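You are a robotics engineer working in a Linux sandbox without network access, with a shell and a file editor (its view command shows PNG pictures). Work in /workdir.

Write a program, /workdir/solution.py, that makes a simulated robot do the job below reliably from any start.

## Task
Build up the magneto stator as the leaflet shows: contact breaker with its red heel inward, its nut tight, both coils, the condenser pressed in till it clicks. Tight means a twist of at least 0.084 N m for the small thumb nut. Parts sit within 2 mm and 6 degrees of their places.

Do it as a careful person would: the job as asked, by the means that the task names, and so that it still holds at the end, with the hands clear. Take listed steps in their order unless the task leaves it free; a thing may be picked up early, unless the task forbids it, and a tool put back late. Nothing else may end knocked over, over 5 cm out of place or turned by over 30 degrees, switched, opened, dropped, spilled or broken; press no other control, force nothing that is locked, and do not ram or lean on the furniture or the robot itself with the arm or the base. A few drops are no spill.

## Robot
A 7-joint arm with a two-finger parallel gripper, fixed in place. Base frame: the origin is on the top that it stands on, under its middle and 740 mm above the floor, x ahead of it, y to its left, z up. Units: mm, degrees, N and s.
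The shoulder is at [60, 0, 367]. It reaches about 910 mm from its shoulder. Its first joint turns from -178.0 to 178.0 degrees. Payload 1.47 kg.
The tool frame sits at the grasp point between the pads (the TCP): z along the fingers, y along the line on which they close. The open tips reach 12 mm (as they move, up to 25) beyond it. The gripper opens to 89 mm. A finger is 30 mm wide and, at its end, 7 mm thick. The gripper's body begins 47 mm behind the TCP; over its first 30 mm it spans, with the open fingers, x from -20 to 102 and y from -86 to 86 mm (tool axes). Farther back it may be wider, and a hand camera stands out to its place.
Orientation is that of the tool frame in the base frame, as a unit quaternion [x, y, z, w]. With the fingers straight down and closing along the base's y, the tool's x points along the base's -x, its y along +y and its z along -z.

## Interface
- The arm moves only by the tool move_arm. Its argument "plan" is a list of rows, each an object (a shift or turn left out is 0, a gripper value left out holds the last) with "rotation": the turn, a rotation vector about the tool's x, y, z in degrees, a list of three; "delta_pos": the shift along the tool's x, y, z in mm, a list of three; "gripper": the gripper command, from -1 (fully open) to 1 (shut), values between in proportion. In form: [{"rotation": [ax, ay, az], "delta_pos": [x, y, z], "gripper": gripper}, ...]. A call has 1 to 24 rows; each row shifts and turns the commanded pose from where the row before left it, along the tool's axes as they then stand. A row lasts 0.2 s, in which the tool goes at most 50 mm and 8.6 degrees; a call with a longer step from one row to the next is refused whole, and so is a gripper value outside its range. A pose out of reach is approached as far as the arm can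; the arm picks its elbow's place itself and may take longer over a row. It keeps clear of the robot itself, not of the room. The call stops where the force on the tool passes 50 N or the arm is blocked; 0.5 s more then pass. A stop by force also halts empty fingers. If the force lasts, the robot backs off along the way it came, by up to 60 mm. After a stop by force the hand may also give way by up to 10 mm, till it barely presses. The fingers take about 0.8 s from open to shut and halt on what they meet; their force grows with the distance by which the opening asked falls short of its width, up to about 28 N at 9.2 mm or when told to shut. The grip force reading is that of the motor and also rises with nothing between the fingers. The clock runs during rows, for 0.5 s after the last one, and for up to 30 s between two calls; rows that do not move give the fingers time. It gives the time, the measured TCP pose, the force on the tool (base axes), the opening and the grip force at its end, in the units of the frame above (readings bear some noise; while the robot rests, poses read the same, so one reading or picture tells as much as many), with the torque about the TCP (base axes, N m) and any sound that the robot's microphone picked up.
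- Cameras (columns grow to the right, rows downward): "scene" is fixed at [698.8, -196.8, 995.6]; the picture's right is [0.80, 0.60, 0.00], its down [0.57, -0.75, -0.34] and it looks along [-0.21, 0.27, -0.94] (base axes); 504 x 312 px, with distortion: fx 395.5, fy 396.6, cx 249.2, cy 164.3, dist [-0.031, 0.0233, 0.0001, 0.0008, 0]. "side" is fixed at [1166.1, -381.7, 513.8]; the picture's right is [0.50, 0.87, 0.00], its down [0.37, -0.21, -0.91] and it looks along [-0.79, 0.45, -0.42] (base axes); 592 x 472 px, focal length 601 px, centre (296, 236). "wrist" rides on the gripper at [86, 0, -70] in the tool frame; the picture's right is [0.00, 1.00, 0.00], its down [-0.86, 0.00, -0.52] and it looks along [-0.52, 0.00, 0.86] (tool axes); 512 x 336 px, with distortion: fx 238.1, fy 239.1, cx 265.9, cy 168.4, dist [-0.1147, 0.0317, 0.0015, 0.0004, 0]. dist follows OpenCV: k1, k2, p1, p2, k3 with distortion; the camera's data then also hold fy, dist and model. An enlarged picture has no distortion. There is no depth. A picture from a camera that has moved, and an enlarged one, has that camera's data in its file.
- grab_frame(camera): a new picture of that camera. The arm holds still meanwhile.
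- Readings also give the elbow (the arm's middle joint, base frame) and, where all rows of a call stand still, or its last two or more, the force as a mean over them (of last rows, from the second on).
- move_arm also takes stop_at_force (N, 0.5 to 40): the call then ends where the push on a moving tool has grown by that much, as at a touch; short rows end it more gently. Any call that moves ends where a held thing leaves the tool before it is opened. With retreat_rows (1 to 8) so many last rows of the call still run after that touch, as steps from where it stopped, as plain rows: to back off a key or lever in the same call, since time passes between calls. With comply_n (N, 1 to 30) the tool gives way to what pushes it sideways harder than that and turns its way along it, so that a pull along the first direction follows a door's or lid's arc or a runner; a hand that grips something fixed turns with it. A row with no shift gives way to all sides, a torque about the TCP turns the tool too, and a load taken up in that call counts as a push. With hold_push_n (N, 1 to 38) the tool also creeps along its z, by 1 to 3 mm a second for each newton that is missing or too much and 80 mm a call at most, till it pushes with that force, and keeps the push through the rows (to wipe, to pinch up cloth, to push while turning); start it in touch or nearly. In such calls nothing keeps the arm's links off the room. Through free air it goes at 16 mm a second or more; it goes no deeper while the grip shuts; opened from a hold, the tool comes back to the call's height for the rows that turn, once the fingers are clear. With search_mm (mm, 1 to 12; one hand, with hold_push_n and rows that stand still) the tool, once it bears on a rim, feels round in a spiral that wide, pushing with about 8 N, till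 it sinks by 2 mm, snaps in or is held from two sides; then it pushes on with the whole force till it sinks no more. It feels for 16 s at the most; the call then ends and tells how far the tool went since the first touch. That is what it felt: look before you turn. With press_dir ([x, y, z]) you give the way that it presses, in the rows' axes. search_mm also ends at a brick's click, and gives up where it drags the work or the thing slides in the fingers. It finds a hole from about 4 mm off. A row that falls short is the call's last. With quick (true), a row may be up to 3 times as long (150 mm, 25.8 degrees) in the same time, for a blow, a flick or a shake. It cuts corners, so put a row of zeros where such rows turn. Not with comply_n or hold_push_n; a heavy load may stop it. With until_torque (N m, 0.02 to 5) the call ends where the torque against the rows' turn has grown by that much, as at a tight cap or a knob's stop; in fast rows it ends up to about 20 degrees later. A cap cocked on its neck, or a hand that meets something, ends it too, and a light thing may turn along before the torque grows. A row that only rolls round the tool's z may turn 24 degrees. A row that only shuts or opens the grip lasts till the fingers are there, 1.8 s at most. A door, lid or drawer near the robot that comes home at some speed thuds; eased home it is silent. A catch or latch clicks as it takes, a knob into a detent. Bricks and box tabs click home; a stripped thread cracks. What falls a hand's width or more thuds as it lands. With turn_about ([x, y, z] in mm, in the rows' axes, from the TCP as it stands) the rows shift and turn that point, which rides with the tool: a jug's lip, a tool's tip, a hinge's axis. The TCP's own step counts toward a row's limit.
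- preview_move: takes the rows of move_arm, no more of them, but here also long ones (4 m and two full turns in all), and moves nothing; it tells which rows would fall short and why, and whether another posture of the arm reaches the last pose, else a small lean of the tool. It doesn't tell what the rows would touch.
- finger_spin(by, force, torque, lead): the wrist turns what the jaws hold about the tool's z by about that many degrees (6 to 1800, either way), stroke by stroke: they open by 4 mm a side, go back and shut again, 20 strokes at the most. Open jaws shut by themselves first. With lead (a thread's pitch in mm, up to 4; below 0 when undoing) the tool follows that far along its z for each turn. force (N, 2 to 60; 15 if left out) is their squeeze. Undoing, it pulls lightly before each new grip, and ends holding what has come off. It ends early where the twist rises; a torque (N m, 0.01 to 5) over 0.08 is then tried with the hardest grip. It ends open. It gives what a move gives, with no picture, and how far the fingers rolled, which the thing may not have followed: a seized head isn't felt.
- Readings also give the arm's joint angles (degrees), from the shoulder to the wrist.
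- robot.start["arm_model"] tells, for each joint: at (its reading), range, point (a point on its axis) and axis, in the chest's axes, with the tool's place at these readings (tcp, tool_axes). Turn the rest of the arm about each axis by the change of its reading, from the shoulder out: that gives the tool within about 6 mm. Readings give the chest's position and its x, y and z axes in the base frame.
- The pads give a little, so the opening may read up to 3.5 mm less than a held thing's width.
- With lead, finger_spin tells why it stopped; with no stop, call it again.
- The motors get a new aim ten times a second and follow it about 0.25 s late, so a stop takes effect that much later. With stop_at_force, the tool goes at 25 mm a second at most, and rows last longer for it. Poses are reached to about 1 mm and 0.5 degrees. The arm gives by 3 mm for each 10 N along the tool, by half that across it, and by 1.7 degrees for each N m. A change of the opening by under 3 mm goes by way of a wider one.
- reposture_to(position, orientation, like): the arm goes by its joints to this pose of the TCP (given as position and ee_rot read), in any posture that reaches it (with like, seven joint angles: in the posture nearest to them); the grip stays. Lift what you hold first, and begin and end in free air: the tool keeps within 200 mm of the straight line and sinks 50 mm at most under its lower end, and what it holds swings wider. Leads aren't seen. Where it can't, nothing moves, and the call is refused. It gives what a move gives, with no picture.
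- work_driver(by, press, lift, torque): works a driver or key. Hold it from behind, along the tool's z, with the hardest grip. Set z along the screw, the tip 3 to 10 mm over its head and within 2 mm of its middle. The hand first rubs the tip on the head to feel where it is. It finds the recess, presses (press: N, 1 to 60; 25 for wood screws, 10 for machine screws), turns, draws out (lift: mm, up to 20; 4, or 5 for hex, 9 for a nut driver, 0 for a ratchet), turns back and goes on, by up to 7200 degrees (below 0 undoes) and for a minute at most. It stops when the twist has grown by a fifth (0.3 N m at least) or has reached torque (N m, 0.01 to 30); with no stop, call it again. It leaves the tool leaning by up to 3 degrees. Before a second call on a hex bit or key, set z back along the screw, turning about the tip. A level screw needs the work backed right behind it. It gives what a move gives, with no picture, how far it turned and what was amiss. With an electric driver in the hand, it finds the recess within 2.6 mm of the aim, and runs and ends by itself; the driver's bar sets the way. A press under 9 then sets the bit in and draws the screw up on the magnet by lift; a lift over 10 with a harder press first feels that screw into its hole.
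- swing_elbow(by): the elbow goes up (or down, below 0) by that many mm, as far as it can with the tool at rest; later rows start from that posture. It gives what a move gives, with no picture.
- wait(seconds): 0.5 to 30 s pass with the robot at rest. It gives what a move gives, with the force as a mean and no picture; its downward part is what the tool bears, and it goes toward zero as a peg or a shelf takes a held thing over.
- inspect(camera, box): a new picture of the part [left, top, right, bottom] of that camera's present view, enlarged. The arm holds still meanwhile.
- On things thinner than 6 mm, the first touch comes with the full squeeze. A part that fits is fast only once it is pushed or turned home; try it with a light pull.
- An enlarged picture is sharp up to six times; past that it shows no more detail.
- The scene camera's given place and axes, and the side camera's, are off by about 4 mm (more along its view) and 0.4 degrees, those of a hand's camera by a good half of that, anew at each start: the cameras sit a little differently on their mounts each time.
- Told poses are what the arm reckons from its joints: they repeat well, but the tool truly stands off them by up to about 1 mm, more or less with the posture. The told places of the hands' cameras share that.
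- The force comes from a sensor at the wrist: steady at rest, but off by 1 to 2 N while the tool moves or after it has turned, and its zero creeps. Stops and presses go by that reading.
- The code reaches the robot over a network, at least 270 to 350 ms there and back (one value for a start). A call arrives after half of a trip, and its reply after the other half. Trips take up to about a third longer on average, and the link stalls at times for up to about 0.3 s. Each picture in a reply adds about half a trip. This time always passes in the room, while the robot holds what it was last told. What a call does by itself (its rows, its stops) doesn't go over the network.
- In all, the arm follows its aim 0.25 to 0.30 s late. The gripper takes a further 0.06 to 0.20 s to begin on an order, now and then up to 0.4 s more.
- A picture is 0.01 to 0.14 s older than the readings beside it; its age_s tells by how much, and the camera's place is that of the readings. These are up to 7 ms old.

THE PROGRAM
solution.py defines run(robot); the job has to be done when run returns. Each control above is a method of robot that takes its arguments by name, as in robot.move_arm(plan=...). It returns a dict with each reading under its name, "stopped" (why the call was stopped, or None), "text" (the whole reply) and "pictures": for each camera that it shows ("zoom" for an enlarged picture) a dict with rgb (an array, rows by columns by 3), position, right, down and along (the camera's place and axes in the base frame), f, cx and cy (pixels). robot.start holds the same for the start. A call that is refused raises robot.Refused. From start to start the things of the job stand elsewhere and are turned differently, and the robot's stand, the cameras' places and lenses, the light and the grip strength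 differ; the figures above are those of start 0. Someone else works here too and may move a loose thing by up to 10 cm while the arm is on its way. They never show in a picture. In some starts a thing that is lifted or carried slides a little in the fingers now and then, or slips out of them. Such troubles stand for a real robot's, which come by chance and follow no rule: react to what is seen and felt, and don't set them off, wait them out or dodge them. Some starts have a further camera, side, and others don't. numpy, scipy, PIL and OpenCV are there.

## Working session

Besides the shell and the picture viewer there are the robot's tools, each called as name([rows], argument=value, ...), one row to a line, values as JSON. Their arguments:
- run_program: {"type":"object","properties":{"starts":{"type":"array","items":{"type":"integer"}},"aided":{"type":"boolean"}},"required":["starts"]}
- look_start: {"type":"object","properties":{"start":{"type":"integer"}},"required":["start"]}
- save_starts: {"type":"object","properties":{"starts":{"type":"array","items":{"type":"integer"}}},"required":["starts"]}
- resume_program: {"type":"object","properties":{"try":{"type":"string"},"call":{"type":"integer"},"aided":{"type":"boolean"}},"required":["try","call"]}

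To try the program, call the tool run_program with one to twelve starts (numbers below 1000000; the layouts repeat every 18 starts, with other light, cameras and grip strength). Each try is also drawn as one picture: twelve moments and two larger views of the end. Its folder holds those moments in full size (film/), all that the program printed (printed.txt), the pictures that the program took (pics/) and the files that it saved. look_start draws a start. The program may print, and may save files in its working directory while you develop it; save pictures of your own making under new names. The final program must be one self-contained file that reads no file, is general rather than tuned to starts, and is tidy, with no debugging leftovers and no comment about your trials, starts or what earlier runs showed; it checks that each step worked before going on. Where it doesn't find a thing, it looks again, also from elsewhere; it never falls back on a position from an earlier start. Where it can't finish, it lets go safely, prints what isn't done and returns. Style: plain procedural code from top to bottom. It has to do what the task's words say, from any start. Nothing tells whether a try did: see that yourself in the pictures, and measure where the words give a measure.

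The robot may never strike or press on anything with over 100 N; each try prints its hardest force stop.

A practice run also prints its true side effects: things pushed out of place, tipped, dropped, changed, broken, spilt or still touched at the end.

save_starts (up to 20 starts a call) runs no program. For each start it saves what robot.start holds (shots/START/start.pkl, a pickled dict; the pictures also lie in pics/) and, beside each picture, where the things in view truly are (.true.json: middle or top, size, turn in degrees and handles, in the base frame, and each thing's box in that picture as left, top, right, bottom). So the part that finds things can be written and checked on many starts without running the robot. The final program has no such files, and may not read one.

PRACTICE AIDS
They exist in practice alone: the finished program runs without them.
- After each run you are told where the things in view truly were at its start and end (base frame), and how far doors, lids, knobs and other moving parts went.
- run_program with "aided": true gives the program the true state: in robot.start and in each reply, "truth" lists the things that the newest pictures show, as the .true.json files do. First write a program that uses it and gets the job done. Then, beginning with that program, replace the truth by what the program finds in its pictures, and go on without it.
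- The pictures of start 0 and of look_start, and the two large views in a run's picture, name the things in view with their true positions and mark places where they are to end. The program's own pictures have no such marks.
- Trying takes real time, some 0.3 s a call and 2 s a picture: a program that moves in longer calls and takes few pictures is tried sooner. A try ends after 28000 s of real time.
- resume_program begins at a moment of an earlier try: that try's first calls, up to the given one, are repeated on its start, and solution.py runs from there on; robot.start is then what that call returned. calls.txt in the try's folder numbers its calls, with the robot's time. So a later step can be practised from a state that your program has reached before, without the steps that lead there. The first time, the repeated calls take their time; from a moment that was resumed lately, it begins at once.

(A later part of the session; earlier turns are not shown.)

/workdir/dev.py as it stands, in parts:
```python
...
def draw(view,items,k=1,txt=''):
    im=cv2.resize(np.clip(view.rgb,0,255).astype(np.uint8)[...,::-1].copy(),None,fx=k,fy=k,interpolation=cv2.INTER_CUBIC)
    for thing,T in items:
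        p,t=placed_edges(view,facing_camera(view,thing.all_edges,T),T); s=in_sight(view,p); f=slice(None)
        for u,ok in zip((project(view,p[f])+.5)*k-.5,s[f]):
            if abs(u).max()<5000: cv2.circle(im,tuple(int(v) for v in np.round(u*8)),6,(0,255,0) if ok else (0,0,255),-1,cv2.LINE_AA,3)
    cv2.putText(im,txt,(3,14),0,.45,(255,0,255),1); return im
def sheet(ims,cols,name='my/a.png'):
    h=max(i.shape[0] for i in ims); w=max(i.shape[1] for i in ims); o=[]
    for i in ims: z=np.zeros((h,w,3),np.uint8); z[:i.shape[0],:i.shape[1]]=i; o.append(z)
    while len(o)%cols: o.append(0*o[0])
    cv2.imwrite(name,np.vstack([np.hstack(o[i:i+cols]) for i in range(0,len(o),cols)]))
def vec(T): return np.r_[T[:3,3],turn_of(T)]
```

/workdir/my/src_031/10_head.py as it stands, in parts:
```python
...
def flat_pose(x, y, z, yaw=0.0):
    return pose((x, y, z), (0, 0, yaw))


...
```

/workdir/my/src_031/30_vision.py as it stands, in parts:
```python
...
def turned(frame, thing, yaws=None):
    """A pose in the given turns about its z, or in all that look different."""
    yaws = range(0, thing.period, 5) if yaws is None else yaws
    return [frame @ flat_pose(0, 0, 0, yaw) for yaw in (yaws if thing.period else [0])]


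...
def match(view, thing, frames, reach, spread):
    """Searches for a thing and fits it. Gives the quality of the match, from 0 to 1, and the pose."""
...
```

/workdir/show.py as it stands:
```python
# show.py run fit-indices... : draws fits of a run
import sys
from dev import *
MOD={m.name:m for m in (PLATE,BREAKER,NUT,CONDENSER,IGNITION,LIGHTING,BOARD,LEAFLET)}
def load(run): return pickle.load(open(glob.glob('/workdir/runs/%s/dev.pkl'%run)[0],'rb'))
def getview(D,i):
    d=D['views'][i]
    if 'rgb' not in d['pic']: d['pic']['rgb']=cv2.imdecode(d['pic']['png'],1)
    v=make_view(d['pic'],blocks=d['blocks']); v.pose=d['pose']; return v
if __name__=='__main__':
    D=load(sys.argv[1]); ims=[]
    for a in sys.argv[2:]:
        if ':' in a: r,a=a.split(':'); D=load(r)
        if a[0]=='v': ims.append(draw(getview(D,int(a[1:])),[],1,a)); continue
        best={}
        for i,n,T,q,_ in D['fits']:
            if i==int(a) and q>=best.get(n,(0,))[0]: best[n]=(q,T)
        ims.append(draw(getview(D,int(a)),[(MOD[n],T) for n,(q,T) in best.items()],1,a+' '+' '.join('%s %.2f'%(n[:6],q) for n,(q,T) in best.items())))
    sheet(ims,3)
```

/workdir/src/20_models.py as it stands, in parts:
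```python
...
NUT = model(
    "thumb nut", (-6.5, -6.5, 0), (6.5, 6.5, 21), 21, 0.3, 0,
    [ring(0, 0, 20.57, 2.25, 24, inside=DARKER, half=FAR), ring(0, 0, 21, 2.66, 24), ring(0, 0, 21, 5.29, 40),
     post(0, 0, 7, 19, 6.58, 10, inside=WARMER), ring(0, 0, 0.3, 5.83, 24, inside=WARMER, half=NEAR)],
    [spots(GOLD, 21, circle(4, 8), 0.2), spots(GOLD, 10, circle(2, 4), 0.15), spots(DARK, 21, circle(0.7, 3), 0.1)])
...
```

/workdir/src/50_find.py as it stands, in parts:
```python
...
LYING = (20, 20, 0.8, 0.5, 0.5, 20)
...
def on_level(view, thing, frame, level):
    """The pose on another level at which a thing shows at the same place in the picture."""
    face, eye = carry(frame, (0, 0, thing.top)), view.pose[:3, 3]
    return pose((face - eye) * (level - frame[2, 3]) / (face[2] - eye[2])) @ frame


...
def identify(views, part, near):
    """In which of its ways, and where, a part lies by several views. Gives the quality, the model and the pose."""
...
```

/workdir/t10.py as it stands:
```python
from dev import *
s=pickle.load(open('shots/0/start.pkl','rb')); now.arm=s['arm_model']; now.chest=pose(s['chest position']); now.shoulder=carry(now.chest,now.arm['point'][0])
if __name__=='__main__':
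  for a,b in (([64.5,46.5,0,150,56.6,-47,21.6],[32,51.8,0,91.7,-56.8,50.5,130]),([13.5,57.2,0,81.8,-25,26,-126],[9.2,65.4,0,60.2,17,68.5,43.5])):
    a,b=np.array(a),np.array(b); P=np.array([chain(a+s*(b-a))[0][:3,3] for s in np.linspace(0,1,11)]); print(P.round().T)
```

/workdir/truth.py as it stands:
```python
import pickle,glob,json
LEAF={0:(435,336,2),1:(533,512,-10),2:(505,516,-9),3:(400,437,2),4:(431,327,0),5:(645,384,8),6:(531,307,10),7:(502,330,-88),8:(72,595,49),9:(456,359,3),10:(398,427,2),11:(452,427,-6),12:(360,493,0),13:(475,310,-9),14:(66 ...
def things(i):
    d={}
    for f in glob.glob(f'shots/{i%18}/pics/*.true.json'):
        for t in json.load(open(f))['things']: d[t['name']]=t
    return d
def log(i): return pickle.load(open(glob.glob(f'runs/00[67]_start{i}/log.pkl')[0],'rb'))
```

run_program(starts=[3,8,14,10], aided=true)

```text
start 3: the program ran to its end; ended at 68 s after 43 calls; force stops 0; side effects: none; picture: runs/034_start3/film.png
truly, at the start (base frame, mm): stator plate middle [510.0, 131.0, 26.0], turned 58.0 degrees; ignition coil middle [215.0, 234.0, 30.0], turned -36.0 degrees; lighting coil middle [785.0, 259.0, 30.0], turned 80.0 degrees; contact breaker middle [303.0, 150.0, 32.0], turned -6.0 degrees; small thumb nut middle [321.0, 220.0, 31.0], turned -14.0 degrees; condenser middle [732.0, 156.0, 34.0], turned -19.0 degrees
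truly, at the end (base frame, mm): stator plate middle [510.0, 131.0, 26.0], turned 58.0 degrees; ignition coil middle [215.0, 234.0, 30.0], turned -36.0 degrees; lighting coil middle [785.0, 259.0, 30.0], turned 80.0 degrees; contact breaker middle [303.0, 150.0, 32.0], turned -6.0 degrees; small thumb nut middle [321.0, 220.0, 31.0], turned -14.0 degrees; condenser middle [732.0, 156.0, 34.0], turned -19.0 degrees; stator parts board middle [277.0, 190.0, 14.0], turned -14.0 degrees; stator leaflet middle [400.0, 437.0, 133.0], turned 2.0 degrees
Not done: thumb nut. Troubles: there is no place to set the thumb nut down; there is no place to set the thumb nut down; there is no place to set the thumb nut down.

start 8: the program ran to its end; ended at 794 s after 396 calls; force stops 0; side effects: none; picture: runs/034_start8/film.png
truly, at the start (base frame, mm): stator plate middle [212.0, 444.0, 26.0], turned 30.0 degrees; ignition coil middle [13.0, 267.0, 30.0], turned 8.0 degrees; lighting coil middle [444.0, 590.0, 30.0], turned 171.0 degrees; contact breaker middle [141.0, 280.0, 32.0], turned 49.0 degrees; small thumb nut middle [94.0, 335.0, 31.0], turned 41.0 degrees; condenser middle [423.0, 677.0, 34.0], turned 117.0 degrees; stator leaflet middle [72.0, 595.0, 133.0], turned 49.0 degrees; stator parts board middle [94.0, 282.0, 14.0], turned 41.0 degrees; stator fittings board middle [380.0, 599.0, 10.0], turned 46.0 degrees
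truly, at the end (base frame, mm): stator plate middle [212.0, 444.0, 26.0], turned 30.0 degrees; ignition coil middle [15.0, 273.0, 30.0], turned 5.0 degrees; lighting coil middle [444.0, 590.0, 30.0], turned 171.0 degrees; contact breaker middle [134.0, 272.0, 31.0], turned 36.0 degrees; small thumb nut middle [327.0, 609.0, 31.0], turned -107.0 degrees; condenser middle [423.0, 677.0, 34.0], turned 117.0 degrees; stator fittings board middle [380.0, 599.0, 10.0], turned 46.0 degrees; stator leaflet middle [72.0, 595.0, 133.0], turned 49.0 degrees

start 14: the program ran to its end; ended at 2020 s after 994 calls; force stops 0; side effects: none; picture: runs/034_start14/film.png
truly, at the start (base frame, mm): stator plate middle [453.0, 178.0, 26.0], turned -125.0 degrees; ignition coil middle [723.0, 355.0, 30.0], turned 42.0 degrees; lighting coil middle [405.0, 24.0, 30.0], turned 29.0 degrees; contact breaker middle [607.0, 310.0, 32.0], turned -128.0 degrees; small thumb nut middle [657.0, 257.0, 31.0], turned -136.0 degrees; condenser middle [373.0, -10.0, 34.0], turned -146.0 degrees; stator leaflet middle [661.0, -56.0, 133.0], turned -127.0 degrees; stator fittings board middle [348.0, 2.0, 10.0], turned -141.0 degrees
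truly, at the end (base frame, mm): stator plate middle [453.0, 178.0, 26.0], turned -125.0 degrees; ignition coil middle [693.0, 275.0, 30.0], turned -53.0 degrees; lighting coil middle [405.0, 24.0, 30.0], turned 29.0 degrees; contact breaker middle [609.0, 309.0, 32.0], turned -129.0 degrees; small thumb nut middle [1267.0, 291.0, 6.0], turned 161.0 degrees; condenser middle [373.0, -10.0, 34.0], turned -146.0 degrees; stator parts board middle [657.0, 308.0, 14.0], turned -135.0 degrees; stator leaflet middle [661.0, -56.0, 133.0], turned -127.0 degrees
Not done: thumb nut. Troubles: there is no place to set the thumb nut down; there is no place to set the thumb nut down; there is no place to set the thumb nut down.

start 10: the program ran to its end; ended at 880 s after 433 calls; force stops 0; side effects: none; picture: runs/034_start10/film.png
truly, at the start (base frame, mm): stator plate middle [463.0, 107.0, 26.0], turned -16.0 degrees; ignition coil middle [211.0, 280.0, 30.0], turned 80.0 degrees; lighting coil middle [666.0, 173.0, 30.0], turned -83.0 degrees; contact breaker middle [288.0, 170.0, 32.0], turned 0.0 degrees; small thumb nut middle [299.0, 242.0, 31.0], turned -8.0 degrees; condenser middle [765.0, 169.0, 34.0], turned 37.0 degrees
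truly, at the end (base frame, mm): stator plate middle [463.0, 107.0, 26.0], turned -16.0 degrees; ignition coil middle [211.0, 280.0, 30.0], turned 80.0 degrees; lighting coil middle [666.0, 173.0, 30.0], turned -83.0 degrees; contact breaker middle [288.0, 170.0, 32.0], turned 0.0 degrees; small thumb nut middle [649.0, 264.0, 31.0], turned 106.0 degrees; condenser middle [765.0, 169.0, 34.0], turned 37.0 degrees; stator fittings board middle [679.0, 219.0, 10.0], turned 1.0 degrees; stator leaflet middle [398.0, 427.0, 133.0], turned 2.0 degrees
```

```bash
cd /workdir && for s in 3 8 14 10; do echo == $s; grep -h "TROUBLE\|examine\|IS \|set_down\|drag\|INVERT\|BOARD\|grip " runs/034_start$s/dev.txt | grep -v "^  >" | cut -c1-140 | head -48; done
```

```text
== 3
[v5] BOARD 0.50 [270.12 191.77   0.     0.    -0.   166.46]
[v5] BOARD 0.49 [747.67 201.36   0.    -0.    -0.   170.43]
[v8] grip thumb nut 0.05 (0, True, 0, 25, array([  42.,   17.,    0.,  155.,    0.,    8., -123.]))
[v10] grip thumb nut 0.02 (0, True, 0, 25, array([  40.,   17.,    0.,  154.,    0.,    9., -125.]))
[v12] grip thumb nut 0.00 (0, True, 0, 25, array([  40.,   17.,    0.,  154.,    0.,    9., -125.]))
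[v14] TROUBLE there is no place to set the thumb nut down
[v14] TROUBLE there is no place to set the thumb nut down
[v14] TROUBLE there is no place to set the thumb nut down
[v14] TROUBLE there is no place to set the thumb nut down
[v14] TROUBLE there is no place to set the thumb nut down
[v14] TROUBLE there is no place to set the thumb nut down
== 8
[v5] BOARD 0.81 [375.24 607.05   0.    -0.    -0.    45.94]
[v5] BOARD 0.65 [ 88.29 287.64   0.    -0.     0.    41.2 ]
[v8] grip thumb nut 0.08 (0, True, 0, 25, array([  85.,   17.,    0.,  154.,    0.,    9., -125.]))
[v10] grip thumb nut 0.02 (0, True, 0, 25, array([  84.,   17.,    0.,  155.,    0.,    8., -126.]))
[v12] set_down thumb nut 0 1.27 [  81.22  341.26   20.     -0.     -0.   -138.8 ] [  86.63   17.32    0.    154.03    1.98    8.62 -136.68]
[v19] examine thumb nut 0 0.82 [ 80.89 341.48  20.03   0.     0.     7.14]
[v20] IS thumb nut ([81.0, 341.0, 31.0], 52.0, 0) [ 80.89 341.48  30.53]
[v20] grip thumb nut 1.02 (25, False, 55, 25, array([ 96.,  21.,   0., 147., -67.,  27., -27.]))
[v20] set_down thumb nut 55 6.09 [  79.9   331.07   25.32  -65.28  -24.63 -125.39] [  75.92   28.95    0.    130.71   22.35   48.03 -164.46]
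[v25] examine thumb nut 1 0.74 [ 88.26 342.19  20.06   0.     0.    36.92]
[v26] IS thumb nut ([88.0, 342.0, 27.0], 127.0, 90) [ 88.26 342.19  26.56]
[v26] grip thumb nut 77.14 (0, False, 0, np.float64(25.0), array([  85.,   20.,    0.,  153.,    0.,    7., -132.]))
[v26] set_down thumb nut 0 9.20 [  86.69  336.57   20.     -0.      0.   -168.68] [  85.28   19.29    0.    154.35   -0.83    6.7  -105.11]
[v31] examine thumb nut 1 0.73 [ 26.7  385.39  -0.01   0.     0.    38.63]
[v32] IS thumb nut ([27.0, 385.0, 6.0], 128.0, 90) [ 26.7  385.39   6.49]
[v32] grip thumb nut 129.87 (0, False, 0, np.float64(33.0), array([ 94.,  27.,   0., 146.,   0.,   7., 145.]))
[v32] set_down thumb nut 0 16.58 [ 354.38  585.5    20.      0.      0.   -164.06] [ 62.54  56.93   0.    78.44   0.15  44.58 136.58]
[v37] examine thumb nut 1 0.79 [354.08 585.72  20.05   0.     0.    15.6 ]
[v38] IS thumb nut ([354.0, 585.0, 26.0], 106.0, 90) [354.08 585.72  26.55]
[v38] grip thumb nut 7.69 (58, False, 86, 25, array([ 76.,  55.,   0.,  96., -98.,  48., 145.]))
[v38] TROUBLE the thumb nut has slipped out of the fingers
[v45] examine thumb nut 1 0.77 [343.03 579.64  20.01   0.     0.    31.87]
[v46] IS thumb nut ([343.0, 579.0, 27.0], 121.0, 90) [343.03 579.64  26.51]
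[v46] grip thumb nut 3.04 (58, False, 86, 25, array([  73.,   50.,    0.,  105., -122.,   41.,  155.]))
[v46] set_down thumb nut 86 43.32 [333.77 561.18  30.47  97.32 -39.51 104.36] [54.62 51.42  0.   91.26 43.98 41.79 64.02]
[v51] examine thumb nut 2 0.78 [338.46 555.99  20.03   0.     0.     9.49]
[v52] IS thumb nut ([338.0, 556.0, 31.0], 51.0, 180) [338.46 555.99  30.53]
[v52] INVERTED NOW
[v52] grip thumb nut 0.22 (25, False, 55, 25, array([ 61.,  45.,   0., 106., -62.,  10., -98.]))
[v57] examine thumb nut 2 0.78 [ 338.62  556.09   20.03   -0.     -0.   -177.99]
[v58] IS thumb nut ([338.0, 556.0, 31.0], 51.0, 180) [338.62 556.09  30.53]
[v58] grip thumb nut 0.29 (25, False, 55, 25, array([ 63.,  45.,   0., 105., -60.,  15., -92.]))
[v58] set_down thumb nut 55 5.18 [330.27 558.65  25.32  77.18  -9.61 148.26] [  53.52   62.21    0.     68.66   30.55   64.95 -129.36]
[v63] examine thumb nut 1 0.80 [345.19 555.54  20.02   0.     0.   166.83]
[v64] IS thumb nut ([345.0, 555.0, 27.0], 77.0, 90) [345.19 555.54  26.52]
[v64] grip thumb nut 77.19 (0, False, 0, np.float64(25.0), array([  63.,   53.,    0.,   86.,    0.,   41., -104.]))
[v64] TROUBLE the fingers have missed the thumb nut
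[v66] INVERTED NOW
[v72] examine thumb nut 1 0.78 [ 377.11  640.67   20.08   -0.     -0.   -176.55]
[v73] IS thumb nut ([377.0, 640.0, 27.0], -87.0, 90) [377.11 640.67  26.58]
[v73] grip thumb nut 97.90 (20, False, 0, np.float64(33.0), array([ 62.,  61.,   0.,  76.,  23.,  28., -50.]))
[v73] set_down thumb nut 0 7.03 [ 348.55  630.99   20.      0.      0.   -134.17] [ 60.49  63.99   0.    66.55  26.65  47.41 -93.36]
[v78] examine thumb nut 1 0.78 [ 348.81  630.56   20.05   -0.     -0.   -134.29]
[v79] IS thumb nut ([349.0, 630.0, 26.0], -44.0, 90) [348.81 630.56  26.55]
[v79] grip thumb nut 3.07 (58, False, 86, 25, array([  70.,   54.,    0.,   96., -140.,   32.,  158.]))
[v79] set_down thumb nut 86 31.73 [322.91 613.98  30.47  97.32 -39.51 104.37] [57.97 57.53  0.   80.06 41.27 43.91 71.33]
[v85] examine thumb nut 0 0.78 [326.99 609.72  20.01   0.     0.     1.8 ]
[v86] IS thumb nut ([327.0, 609.0, 31.0], -121.0, 0) [326.99 609.72  30.51]
== 14
[v5] BOARD 0.99 [345.69  -7.58   0.    -0.    -0.    38.86]
[v5] BOARD 1.00 [651.31 301.5   -0.    -0.     0.    44.23]
[v8] grip thumb nut 0.08 (0, True, 0, 25, array([  23.,   55.,    0.,   79.,    0.,   45., -127.]))
[v10] grip thumb nut 0.01 (0, True, 0, 25, array([  23.,   57.,    0.,   77.,    0.,   46., -127.]))
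[v12] grip thumb nut 0.01 (0, True, 0, 25, array([  23.,   57.,    0.,   77.,    0.,   46., -127.]))
[v13] TROUBLE the thumb nut is not in the fingers
[v20] examine thumb nut 1 0.80 [634.63 262.36  19.99   0.     0.   170.78]
[v21] IS thumb nut ([634.0, 262.0, 27.0], -99.0, 90) [634.63 262.36  26.49]
[v21] grip thumb nut 48.31 (58, False, 86, 25, array([  35.,   49.,    0.,  108., -121.,   43.,  156.]))
[v21] set_down thumb nut 86 58.35 [644.59 242.9   30.47  54.98 -72.77  58.96] [16.83 47.77  0.   99.74 56.68 28.05 72.43]
[v26] examine thumb nut 0 0.82 [642.46 236.58  20.03   0.     0.     5.63]
[v27] IS thumb nut ([642.0, 236.0, 31.0], 133.0, 0) [642.46 236.58  30.53]
[v27] grip thumb nut 0.00 (0, True, 0, 25, array([  22.,   52.,    0.,   85.,    0.,   43., -119.]))
[v29] set_down thumb nut 0 8.82 [642.47 236.56  20.     0.     0.   134.09] [  22.05   51.85    0.     86.17    0.38   41.46 -112.63]
[v34] examine thumb nut 0 0.83 [641.81 236.71  20.02   0.     0.    -1.1 ]
[v35] IS thumb nut ([641.0, 236.0, 31.0], 127.0, 0) [641.81 236.71  30.52]
[v35] grip thumb nut 0.19 (25, False, 55, 25, array([  20.,   46.,    0.,  105.,  -60.,   10., -101.]))
[v35] set_down thumb nut 55 14.04 [640.38 245.12  25.32  49.48 -38.58  95.06] [  12.8    55.44    0.     82.63   40.21   50.54 -119.81]
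[v40] examine thumb nut 1 0.80 [645.56 231.95  20.09   0.     0.   -75.46]
[v41] IS thumb nut ([645.0, 232.0, 26.0], 15.0, 90) [645.56 231.95  26.59]
[v41] grip thumb nut 77.40 (0, False, 0, np.float64(25.0), array([ 22.,  54.,   0.,  84.,   0.,  42., -83.]))
[v41] set_down thumb nut 0 13.94 [663.97 257.6   20.     0.     0.   134.07] [  23.1    59.07    0.     74.27    0.14   46.61 -111.23]
[v46] examine thumb nut 1 0.81 [665.81 260.71  20.01   0.     0.   -47.38]
[v47] IS thumb nut ([665.0, 261.0, 26.0], 43.0, 90) [665.81 260.71  26.51]
[v47] grip thumb nut 2.84 (58, False, 86, 25, array([ 41.,  66.,   0.,  74., -69.,  65., 135.]))
[v47] set_down thumb nut 86 75.08 [665.99 263.72  30.47  54.96 -72.78  58.94] [17.84 51.44  0.   93.14 52.37 29.54 78.5 ]
[v52] examine thumb nut 1 0.79 [ 674.08  268.03   20.03   -0.     -0.   -133.32]
[v53] IS thumb nut ([674.0, 268.0, 27.0], -43.0, 90) [674.08 268.03  26.53]
[v53] grip thumb nut 78.78 (0, False, 0, np.float64(25.0), array([ 24.,  62.,   0.,  69.,   0.,  49., -23.]))
[v53] set_down thumb nut 0 7.83 [664.74 256.34  20.     0.     0.   134.11] [  22.96   59.1     0.     74.21   -0.16   46.69 -111.03]
[v58] examine thumb nut 1 0.82 [672.28 263.83  20.07   0.     0.   -46.36]
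[v59] IS thumb nut ([672.0, 264.0, 27.0], 44.0, 90) [672.28 263.83  26.57]
[v59] grip thumb nut 78.11 (0, False, 0, np.float64(33.0), array([ 23.,  61.,   0.,  70.,   0.,  49., -20.]))
[v59] set_down thumb nut 0 3.76 [664.76 256.37  20.     0.     0.   134.18] [ 22.96  58.91   0.    74.47   0.    46.51 -21.26]
[v64] examine thumb nut 1 0.82 [670.41 260.22  20.03   0.     0.   -59.34]
[v65] IS thumb nut ([670.0, 260.0, 27.0], -149.0, 90) [670.41 260.22  26.53]
[v65] grip thumb nut 78.26 (0, False, 0, np.float64(33.0), array([23., 61.,  0., 71.,  0., 48., -8.]))
[v65] set_down thumb nut 0 4.84 [664.86 256.2   20.     0.     0.   134.18] [ 22.97  59.1    0.    74.02  -0.01  47.   -21.27]
[v70] examine thumb nut 1 0.82 [690.83 274.87  20.03   0.     0.   -55.76]
[v71] IS thumb nut ([691.0, 275.0, 27.0], 34.0, 90) [690.83 274.87  26.53]
[v71] grip thumb nut 23.16 (58, False, 86, 25, array([ 41.,  82.,   0.,  45., -60.,  77., 125.]))
[v71] set_down thumb nut 86 21.51 [669.15 260.65  30.47  33.04 -81.35  35.43] [ 25.08  48.94   0.   100.6   66.24   9.58  97.23]
[v76] examine thumb nut 1 0.77 [ 674.26  269.48   20.05   -0.     -0.   -153.49]
[v77] IS thumb nut ([674.0, 269.0, 27.0], -63.0, 90) [674.26 269.48  26.55]
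[v77] grip thumb nut 79.17 (0, False, 0, np.float64(25.0), array([24., 62.,  0., 68.,  0., 50., -3.]))
[v77] set_down thumb nut 0 9.01 [664.87 256.27  20.     0.     0.   134.15] [  22.91   58.94    0.     74.45    0.18   46.52 -111.45]
[v77] TROUBLE the thumb nut has slipped out of the fingers
[v84] examine thumb nut 1 0.74 [720.61 319.29  20.06   0.     0.   -39.16]
== 10
[v5] BOARD 0.99 [672.54 210.41  -0.    -0.     0.     0.72]
[v5] BOARD 0.85 [252.25 199.01   0.     0.    -0.   171.79]
[v8] grip thumb nut 0.01 (0, True, 0, 25, array([  45.,   16.,    0.,  156.,    0.,    8., -120.]))
[v10] grip thumb nut 0.00 (0, True, 0, 25, array([  46.,   17.,    0.,  154.,    0.,    8., -120.]))
[v12] grip thumb nut 0.00 (0, True, 0, 25, array([  45.,   17.,    0.,  154.,    0.,    8., -120.]))
[v14] set_down thumb nut 0 11.09 [611.98 254.64  20.     0.     0.   150.72] [  24.79   49.25    0.     90.86   -0.27   40.7  -125.78]
[v21] examine thumb nut 0 0.80 [611.58 254.61  19.98   0.     0.    -4.88]
[v22] IS thumb nut ([613.0, 253.0, 31.0], -22.0, 0) [611.58 254.61  30.48]
[v22] grip thumb nut 0.34 (25, False, 55, 25, array([ 24.,  44.,   0., 108., -65.,  13., -89.]))
[v22] set_down thumb nut 55 6.43 [621.07 272.36  25.32  29.13 -49.57  55.97] [  24.54   44.93    0.    105.37   74.98   17.88 -106.6 ]
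[v28] examine thumb nut 1 0.74 [ 614.12  261.84   19.94   -0.     -0.   -119.8 ]
[v29] IS thumb nut ([616.0, 261.0, 26.0], 150.0, 90) [614.12 261.84  26.44]
[v29] grip thumb nut 77.05 (0, False, 0, np.float64(33.0), array([  25.,   51.,    0.,   90.,    0.,   39., -125.]))
[v29] set_down thumb nut 0 8.53 [ 616.82  264.88   20.     -0.      0.   -119.12] [25.53 51.53  0.   88.65 -0.5  39.79 55.03]
[v35] examine thumb nut 1 0.62 [615.93 269.19  12.34   0.     0.    61.18]
[v36] IS thumb nut ([618.0, 265.0, 26.0], -29.0, 90) [615.93 269.19  18.84]
[v36] grip thumb nut 459.71 (0, False, 0, np.float64(33.0), array([  26.,   52.,    0.,   88.,    0.,   39., -125.]))
[v36] set_down thumb nut 0 0.70 [ 616.77  265.1    20.     -0.      0.   -119.11] [  25.43   51.06    0.     88.82    0.03   39.96 -125.48]
[v42] examine thumb nut 1 0.61 [619.55 267.77  12.5    0.     0.    61.6 ]
[v43] IS thumb nut ([621.0, 263.0, 26.0], -30.0, 90) [619.55 267.77  19.  ]
[v43] grip thumb nut 432.50 (0, False, 0, np.float64(33.0), array([  26.,   53.,    0.,   87.,    0.,   40., -126.]))
[v43] set_down thumb nut 0 0.88 [ 617.03  264.95   20.     -0.      0.   -119.13] [  25.36   51.04    0.     88.88    0.13   40.17 -125.3 ]
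[v49] examine thumb nut 1 0.61 [617.6  266.42  12.42   0.     0.    61.41]
[v50] IS thumb nut ([620.0, 262.0, 26.0], -29.0, 90) [617.6  266.42  18.92]
[v50] grip thumb nut 445.95 (0, False, 0, np.float64(33.0), array([  26.,   52.,    0.,   88.,    0.,   39., -126.]))
[v50] set_down thumb nut 0 0.78 [ 616.73  264.97   20.     -0.      0.   -119.12] [  25.4    51.09    0.     88.83    0.15   40.01 -125.47]
[v56] examine thumb nut 1 0.76 [619.25 264.35  19.92   0.     0.    60.72]
[v57] IS thumb nut ([621.0, 263.0, 26.0], -29.0, 90) [619.25 264.35  26.42]
[v57] grip thumb nut 0.40 (58, False, 86, 25, array([  14.,   48.,    0.,  110.,  119.,   44., -157.]))
[v57] set_down thumb nut 86 33.57 [623.44 265.14  30.48   0.66 -86.     0.71] [ 23.58  44.38   0.   107.48 -79.67  10.77 -80.14]
[v62] examine thumb nut 2 0.81 [618.77 265.31  19.87   0.     0.    23.75]
[v63] IS thumb nut ([620.0, 264.0, 31.0], 11.0, 180) [618.77 265.31  30.37]
[v63] INVERTED NOW
[v63] grip thumb nut 0.33 (25, False, 55, 25, array([ 25.,  45.,   0., 106., -61.,  15., -91.]))
[v68] examine thumb nut 2 0.82 [618.47 265.14  19.88   0.     0.    32.02]
[v69] IS thumb nut ([620.0, 264.0, 31.0], 11.0, 180) [618.47 265.14  30.38]
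[v69] grip thumb nut 0.25 (25, False, 55, 25, array([ 23.,  45.,   0., 107., -63.,  10., -98.]))
[v69] set_down thumb nut 55 6.37 [620.81 272.4   25.33  29.13 -49.57  55.95] [  24.49   44.82    0.    105.43   74.84   17.99 -106.65]
[v75] examine thumb nut 1 0.63 [614.01 264.65  12.44   0.     0.    61.29]
[v76] IS thumb nut ([616.0, 261.0, 26.0], -29.0, 90) [614.01 264.65  18.94]
[v76] grip thumb nut 443.94 (0, False, 0, np.float64(33.0), array([  26.,   52.,    0.,   89.,    0.,   39., -126.]))
[v76] drag thumb nut 178.21 (array([  0.  ,   0.  ,  37.5 , 128.71, 125.84,   0.  ]), array([ 22.52, -13.  ]))
[v83] examine thumb nut 1 0.75 [626.32 256.12  19.9    0.     0.    60.8 ]
[v84] IS thumb nut ([628.0, 255.0, 26.0], 151.0, 90) [626.32 256.12  26.4 ]
[v84] grip thumb nut 77.07 (0, False, 0, np.float64(33.0), array([  24.,   52.,    0.,   87.,    0.,   41., -126.]))
[v84] set_down thumb nut 0 9.05 [ 647.28  265.45   20.     -0.      0.01 -119.14] [24.29 56.34  0.   79.31  0.04 44.2  53.16]
[v91] examine thumb nut 1 0.74 [ 646.86  265.62   19.92   -0.     -0.   -118.77]
[v92] IS thumb nut ([648.0, 265.0, 26.0], -29.0, 90) [646.86 265.62  26.42]
```

```bash
cd /workdir && cat > tr.py <<'E'
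# tr.py run : prints when the truth of a thing changes
import sys
from show import load
import numpy as np
D=load(sys.argv[1]); last={}
for i,v in enumerate(D['views']):
    for t in v['truth'] or []:
        k=t['name']; c=np.r_[t['centre'],t['yaw']]
        if any(a in k for a in sys.argv[2:]) and (k not in last or abs(c-last[k]).max()>1.5): print(i,k,c,t['tilt']); last[k]=c
E
python3 tr.py 034_start8 breaker ignition; echo; python3 tr.py 034_start14 breaker ignition nut | tail -32;  grep -h "TROUBLE\|examine\|IS \|set_down\|drag\|INVERT\|BOARD\|grip " runs/034_start14/dev.txt | grep -v "^  >" | cut -c1-140 | tail -n +49 | grep -v "IS \|examine" | tail -24; python3 show.py 034_start3 v2 3 4 v5
```

```text
0 ignition coil [ 13. 267.  30.   8.] 0
0 contact breaker [141. 280.  32.  49.] 0
27 ignition coil [ 15. 273.  30.   5.] 0
27 contact breaker [134. 272.  31.  36.] 22

0 ignition coil [723. 355.  30.  42.] 0
0 contact breaker [ 607.  310.   32. -128.] 0
0 small thumb nut [ 657.  257.   31. -136.] 0
14 small thumb nut [634. 262.  27. -99.] 90
22 small thumb nut [642. 236.  31. 133.] 0
29 small thumb nut [642. 237.  89. 133.] 1
30 small thumb nut [641. 236.  31. 127.] 0
36 small thumb nut [645. 232.  26.  15.] 90
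42 small thumb nut [665. 261.  26.  43.] 90
48 contact breaker [ 607.  308.   32. -128.] 0
48 small thumb nut [674. 268.  27. -43.] 90
54 small thumb nut [672. 264.  27.  44.] 90
60 small thumb nut [ 670.  260.   27. -149.] 90
66 small thumb nut [691. 275.  27.  34.] 90
72 small thumb nut [674. 269.  27. -63.] 90
78 ignition coil [724. 354.  30.  44.] 0
78 small thumb nut [720. 319.  27.  50.] 90
86 small thumb nut [686. 276.  27.  74.] 90
92 small thumb nut [682. 254.  27. -93.] 90
98 small thumb nut [641. 235.  26. 164.] 90
104 small thumb nut [643. 236.  31. -58.] 180
116 small thumb nut [ 643.  230.   26. -167.] 90
122 small thumb nut [ 668.  258.   26. -137.] 90
128 ignition coil [725. 358.  30.  43.] 0
128 contact breaker [ 609.  309.   32. -129.] 0
128 small thumb nut [1267.  291.    6.  161.] 90
294 ignition coil [726. 359.  30.  46.] 0
317 ignition coil [692. 274.  31. -44.] 2
331 ignition coil [694. 275.  30. -44.] 2
[v293] grip thumb nut 244.47 (20, False, 0, np.float64(33.0), array([ 28.,  71.,   0.,  57.,  11.,  33., -26.]))
[v293] TROUBLE something is in the way of gripping the thumb nut
[v295] INVERTED NOW
[v301] grip thumb nut 402.13 (20, False, 0, np.float64(25.0), array([29., 68.,  0., 62.,  2., 30., -4.]))
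[v301] drag thumb nut 300 False
[v301] grip thumb nut 402.13 (20, False, 0, np.float64(25.0), array([29., 68.,  0., 62.,  2., 30., -4.]))
[v307] grip thumb nut 176.30 (20, False, 0, np.float64(33.0), array([ 27.,  71.,   0.,  57.,   9.,  33., -22.]))
[v307] TROUBLE something is in the way of gripping the thumb nut
[v309] INVERTED NOW
[v316] grip thumb nut 166.41 (20, False, 0, np.float64(33.0), array([ 27.,  71.,   0.,  56.,   9.,  34., 158.]))
[v316] set_down thumb nut 0 17.67 [ 689.17  276.6    19.99   -0.      0.   -134.87] [ 27.63  62.89   0.    68.66 -27.6   45.79 -88.51]
[v322] grip thumb nut 4.51 (58, False, 86, 25, array([ 40.,  69.,   0.,  67., -67.,  67., 131.]))
[v322] TROUBLE something is in the way of gripping the thumb nut
[v324] INVERTED NOW
[v330] grip thumb nut 71.87 (0, False, 0, np.float64(25.0), array([  23.,   64.,    0.,   64.,    0.,   52., -118.]))
[v330] TROUBLE something is in the way of gripping the thumb nut
[v332] INVERTED NOW
[v338] grip thumb nut 73.01 (0, False, 0, np.float64(33.0), array([ 23.,  64.,   0.,  64.,   0.,  52., -23.]))
[v338] TROUBLE there is no place to set the thumb nut down
[v338] TROUBLE there is no place to set the thumb nut down
[v338] TROUBLE there is no place to set the thumb nut down
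[v338] TROUBLE there is no place to set the thumb nut down
[v338] TROUBLE there is no place to set the thumb nut down
[v338] TROUBLE there is no place to set the thumb nut down
```

View /workdir/my/a.png

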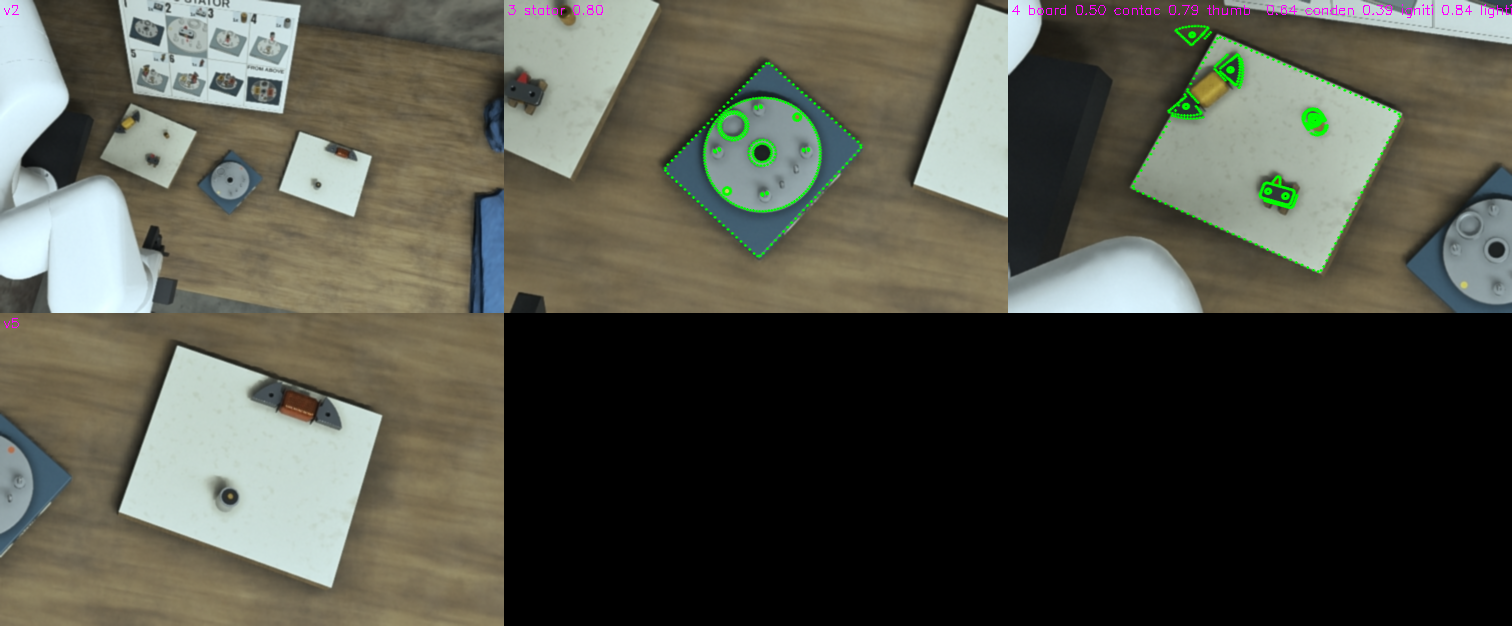

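```bash
cd /workdir && python3 tr.py 034_start8 board nut | head -12; awk '/\[v26\] grip/{f=1} /\[v2[89]\]/{f=0} f' runs/034_start8/dev.txt | cut -c1-200; echo; awk '/\[v12[5-9]\] (grip|IS)/{f=1} /\[v13[0-9]\]/{f=0} f' runs/034_start14/dev.txt | cut -c1-200 | head -24; cat runs/0[23]*/dev.txt | grep BOARD | awk '{print int($3*10)/10}' | sort | uniq -c
```

```text
0 small thumb nut [ 94. 335.  31.  41.] 0
0 stator parts board [ 94. 282.  14.  41.] 0
0 stator fittings board [380. 599.  10.  46.] 0
12 small thumb nut [ 94. 336.  89.  41.] 1
13 small thumb nut [ 81. 341.  31.  52.] 0
21 small thumb nut [ 88. 342.  27. 127.] 90
27 small thumb nut [ 27. 385.   6. 128.] 90
27 stator parts board [ 97. 286.  14.  39.] 0
33 small thumb nut [354. 585.  26. 106.] 90
39 small thumb nut [343. 579.  27. 121.] 90
47 small thumb nut [338. 556.  31.  51.] 180
59 small thumb nut [345. 555.  27.  77.] 90
[v26] grip thumb nut 77.14 (0, False, 0, np.float64(25.0), array([  85.,   20.,    0.,  153.,    0.,    7., -132.]))
  > repost t158 p[88.0, 341.9, 105.6] F[0.1, -0.2, 0.3] Tz0.0 op59.7/0  
  > wait t160 p[88.2, 342.5, 105.4] F[0.0, -0.2, 0.1] Tz-0.01 op59.7/0  
  > move_a3 t161 p[88.2, 342.5, 105.4] F[0.0, -0.2, 0.2] Tz0.0 op24.8/0  
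  > move_a1 t162 p[88.2, 342.5, 105.4] F[0.0, -0.3, 0.3] Tz0.01 op24.8/0  
  > move_a12 t166 p[88.5, 342.4, 47.5] F[-0.1, -0.1, 0.0] Tz0.01 op24.8/0  
  > move_a3 t172 p[89.2, 340.5, 47.2] F[2.1, -2.5, 0.7] Tz-0.01 op15.9/27  
  > move_a5 t174 p[88.4, 341.6, 105.5] F[-0.1, -0.2, 0.0] Tz-0.01 op12.7/1  
[v26] set_down thumb nut 0 9.20 [  86.69  336.57   20.     -0.      0.   -168.68] [  85.28   19.29    0.    154.35   -0.83    6.7  -105.11]
  > repost t176 p[86.7, 334.7, 105.3] F[0.1, 0.3, -0.8] Tz0.01 op0.0/23  
  > wait t177 p[86.7, 334.9, 105.3] F[0.2, 0.4, -0.8] Tz0.01 op0.0/23  
  > move_a6 t180 p[86.7, 334.8, 59.1] F[-0.1, -0.2, -0.1] Tz-0.01 op0.0/23  
  > move_a20 t182 p[86.7, 334.6, 51.8] F[0.0, -0.2, 0.5] Tz0.0 op0.0/22 stopped in row 10: the force on the tool changed by as much as was asked; the commanded pose now lies on the row's line, as far 
  > move_a3 t184 p[86.8, 334.8, 52.0] F[0.2, 0.5, 0.4] Tz0.0 op5.9/0  
  > move_a4 t186 p[86.5, 334.6, 96.7] F[0.4, 0.3, 0.3] Tz-0.01 op5.9/0  
  > move_a3 t188 p[86.7, 335.0, 96.6] F[0.1, -0.1, 0.4] Tz0.0 op59.9/0  
  > repost t191 p[86.9, 336.8, 220.7] F[0.3, 1.5, -3.0] Tz0.0 op59.9/0  
  > wait t192 p[86.9, 336.7, 220.4] F[0.4, 1.6, -2.9] Tz0.0 op59.9/0  

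[v127] IS thumb nut ([668.0, 258.0, 26.0], -137.0, 90) [668.08 258.55  26.48]
[v127] grip thumb nut 2.84 (58, False, 86, 25, array([ 40.,  66.,   0.,  74., -70.,  64., 135.]))
  > repost t1090 p[656.2, 271.5, 106.7] F[-0.1, -2.1, -1.1] Tz0.19 op60.5/0  
  > wait t1092 p[656.0, 271.5, 106.5] F[-0.2, -2.4, -0.9] Tz0.22 op60.5/0  
  > move_a3 t1094 p[656.0, 271.5, 106.5] F[0.1, -2.3, -1.0] Tz0.19 op25.5/0  
  > move_a1 t1094 p[656.0, 271.5, 106.5] F[-0.1, -2.2, -1.0] Tz0.19 op25.5/0  
  > move_a12 t1098 p[655.7, 271.5, 48.4] F[-0.1, -0.1, -0.1] Tz0.01 op25.5/0  
  > move_a3 t1104 p[655.4, 269.6, 47.6] F[-3.3, -2.1, 1.3] Tz-0.02 op16.0/22  
  > move_a5 t1106 p[655.8, 271.5, 105.6] F[0.0, -0.1, 0.0] Tz0.0 op12.0/0  
[v127] set_down thumb nut 86 94.35 [666.67 262.67  30.47  55.01 -72.75  58.99] [17.56 51.6   0.   92.82 52.19 30.22 78.58]
  > move_a1 t1109 p[655.9, 271.5, 145.1] F[0.1, 0.1, 0.1] Tz-0.02 op0.0/18  
  > repost t1113 p[645.2, 187.2, 147.1] F[1.5, 1.1, 0.8] Tz0.09 op0.0/18  
  > wait t1114 p[645.0, 187.2, 146.9] F[1.5, 1.2, 0.6] Tz0.09 op0.0/18  
  > move_a2 t1116 p[649.9, 208.2, 106.7] F[1.5, 1.2, 0.9] Tz0.09 op0.0/18  
  > move_a7 t1119 p[658.0, 238.2, 60.2] F[-0.1, 0.3, 0.0] Tz-0.01 op0.0/18  
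  > move_a20 t1122 p[658.4, 237.4, 48.7] F[-0.2, -0.3, 0.8] Tz-0.01 op0.0/17 stopped in row 14: the force on the tool changed by as much as was asked; the commanded pose now lies on the row's line, as
  > move_a3 t1124 p[657.7, 237.7, 49.3] F[0.3, -0.3, 1.7] Tz0.0 op6.0/0  
  > move_a4 t1126 p[651.8, 213.9, 93.4] F[-0.1, -0.2, 0.0] Tz-0.01 op6.0/0  
  > move_a3 t1128 p[652.0, 214.2, 93.5] F[0.1, -0.1, 0.1] Tz0.0 op60.5/0  
  > repost t1130 p[654.0, 256.8, 219.2] F[-0.1, -1.4, -1.3] Tz0.01 op60.5/0  
  > wait t1132 p[653.9, 256.9, 219.0] F[0.2, -1.7, -1.2] Tz0.01 op60.5/0  
[v129] sighting wrist 1 0.40 0.46 [733.96 366.4   10.     0.     0.   -50.  ]
     45 0
      3 0.4
     14 0.5
      9 0.6
     16 0.7
     12 0.8
     95 0.9
      8 1
```

```bash
cd /workdir && cat > t28.py <<'E'
import re,glob,collections
S=collections.defaultdict(list)
for f in sorted(glob.glob('runs/02[4-9]_*/dev.txt')+glob.glob('runs/03*/dev.txt')):
    L=open(f).read().split('\n'); g=None
    for k,l in enumerate(L):
        m=re.match(r'\[v\d+\] grip (.*?) [\d.]+ \((\d+), (\w+), (\d+), (?:np.float64\()?([\d.]+)',l)
        if m: g=(m.group(1),m.group(3),int(m.group(4)),float(m.group(5))); seen=False; continue
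        m=re.match(r'  > move_a3 .* op([\d.]+)/(\d+)',l)
        if g and m:
            o,F=float(m.group(1)),int(m.group(2))
            if abs(o-g[3])<1 and F<3: seen=True
            elif seen and F>10: S[(g[0][:9],g[1],g[2],round(g[3]))].append(o); g=None
for k in sorted(S): v=sorted(S[k]); print(k,len(v),v if len(v)<8 else v[:3]+['..']+v[-4:])
E
python3 t28.py; cat > t29.py <<'E'
from t10 import *
from show import load,getview
import dev
dev.note=lambda *a:print(*a)
D=load('034_start10'); V=[getview(D,i) for i in(33,34,35)]; rest=NUT.rests[1]; ims=[]
for v in V:
    for level in (0,25):
        q,T=match(v,rest,turned(flat_pose(617,265,level),rest),28,LYING); print(round(q,2),vec(T),vec(on_level(v,rest,T,20)))
        ims.append(draw(v,[(rest,T)]))
print(identify(V,NUT,flat_pose(617,265,0))[0]); sheet(ims,3)
E
python3 t29.py
```

```text
('condenser', 'False', 0, 30) 3 [17.6, 17.9, 18.0]
('condenser', 'False', 0, 34) 2 [27.9, 27.9]
('condenser', 'False', 0, 40) 3 [27.9, 28.1, 28.1]
('condenser', 'False', 86, 30) 10 [17.6, 17.6, 17.7, '..', 18.0, 18.1, 18.1, 18.1]
('condenser', 'True', 0, 30) 72 [0.0, 17.5, 17.5, '..', 18.1, 18.1, 18.1, 18.1]
('contact b', 'False', 0, 22) 1 [10.0]
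('contact b', 'False', 0, 35) 2 [23.0, 23.5]
('contact b', 'False', 0, 36) 2 [23.0, 23.8]
('contact b', 'False', 0, 42) 5 [29.9, 30.0, 30.0, 30.0, 30.1]
('contact b', 'False', 55, 35) 5 [23.0, 23.2, 23.5, 23.7, 23.7]
('contact b', 'False', 55, 36) 2 [23.5, 23.8]
('contact b', 'False', 55, 42) 1 [30.1]
('contact b', 'False', 88, 36) 5 [23.5, 23.6, 23.7, 23.8, 23.8]
('contact b', 'True', 0, 36) 74 [0.0, 0.0, 0.0, '..', 23.8, 23.8, 23.8, 23.8]
('ignition ', 'False', 0, 26) 1 [20.0]
('ignition ', 'False', 0, 38) 1 [25.5]
('ignition ', 'False', 62, 46) 2 [0.0, 32.0]
('ignition ', 'True', 0, 26) 5 [19.9, 20.0, 20.1, 22.0, 22.1]
('ignition ', 'True', 0, 32) 68 [19.8, 19.9, 19.9, '..', 21.6, 22.0, 22.0, 22.1]
('lighting ', 'False', 0, 32) 1 [20.1]
('lighting ', 'False', 62, 46) 1 [31.9]
('lighting ', 'True', 0, 26) 1 [20.0]
('lighting ', 'True', 0, 32) 72 [0.0, 19.8, 19.9, '..', 20.2, 20.9, 21.2, 21.5]
('thumb nut', 'False', 0, 25) 12 [0.0, 12.8, 12.8, '..', 12.9, 12.9, 12.9, 15.9]
('thumb nut', 'False', 0, 33) 18 [20.8, 20.8, 20.8, '..', 21.1, 21.3, 25.5, 32.0]
('thumb nut', 'False', 55, 25) 6 [12.7, 12.7, 12.7, 12.7, 12.8, 12.8]
('thumb nut', 'False', 86, 25) 24 [12.7, 12.7, 12.7, '..', 12.9, 13.2, 16.0, 16.0]
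('thumb nut', 'True', 0, 19) 1 [13.0]
('thumb nut', 'True', 0, 25) 79 [12.7, 12.7, 12.7, '..', 12.9, 13.0, 13.0, 13.2]
0.59 [618.16 276.2    0.1    0.04  -0.07  58.73] [617.38 266.03  20.     0.04  -0.07  58.73]
0.72 [616.03 263.5   24.48  -0.03   0.05  61.19] [616.18 265.78  20.    -0.03   0.05  61.19]
0.45 [ 607.95  267.79    0.07    0.02    0.01 -119.32] [ 617.31  271.71   20.      0.02    0.01 -119.32]
0.57 [618.56 267.74  24.76   0.05  -0.07  67.97] [616.29 266.66  20.     0.05  -0.07  67.97]
0.61 [619.72 265.82   0.28   0.    -0.    62.24] [611.85 271.09  20.     0.    -0.    62.24]
0.59 [611.01 270.48  25.23   0.    -0.    60.36] [613.14 269.02  20.     0.    -0.    60.36]
identify thumb nut [(0, 0.42), (0, 0.42), (1, 0.62), (1, 0.55), (1, 0.63), (1, 0.53), (2, 0.4), (2, 0.39), (2, 0.4), (2, 0.41)]
0.6273207518149089
```

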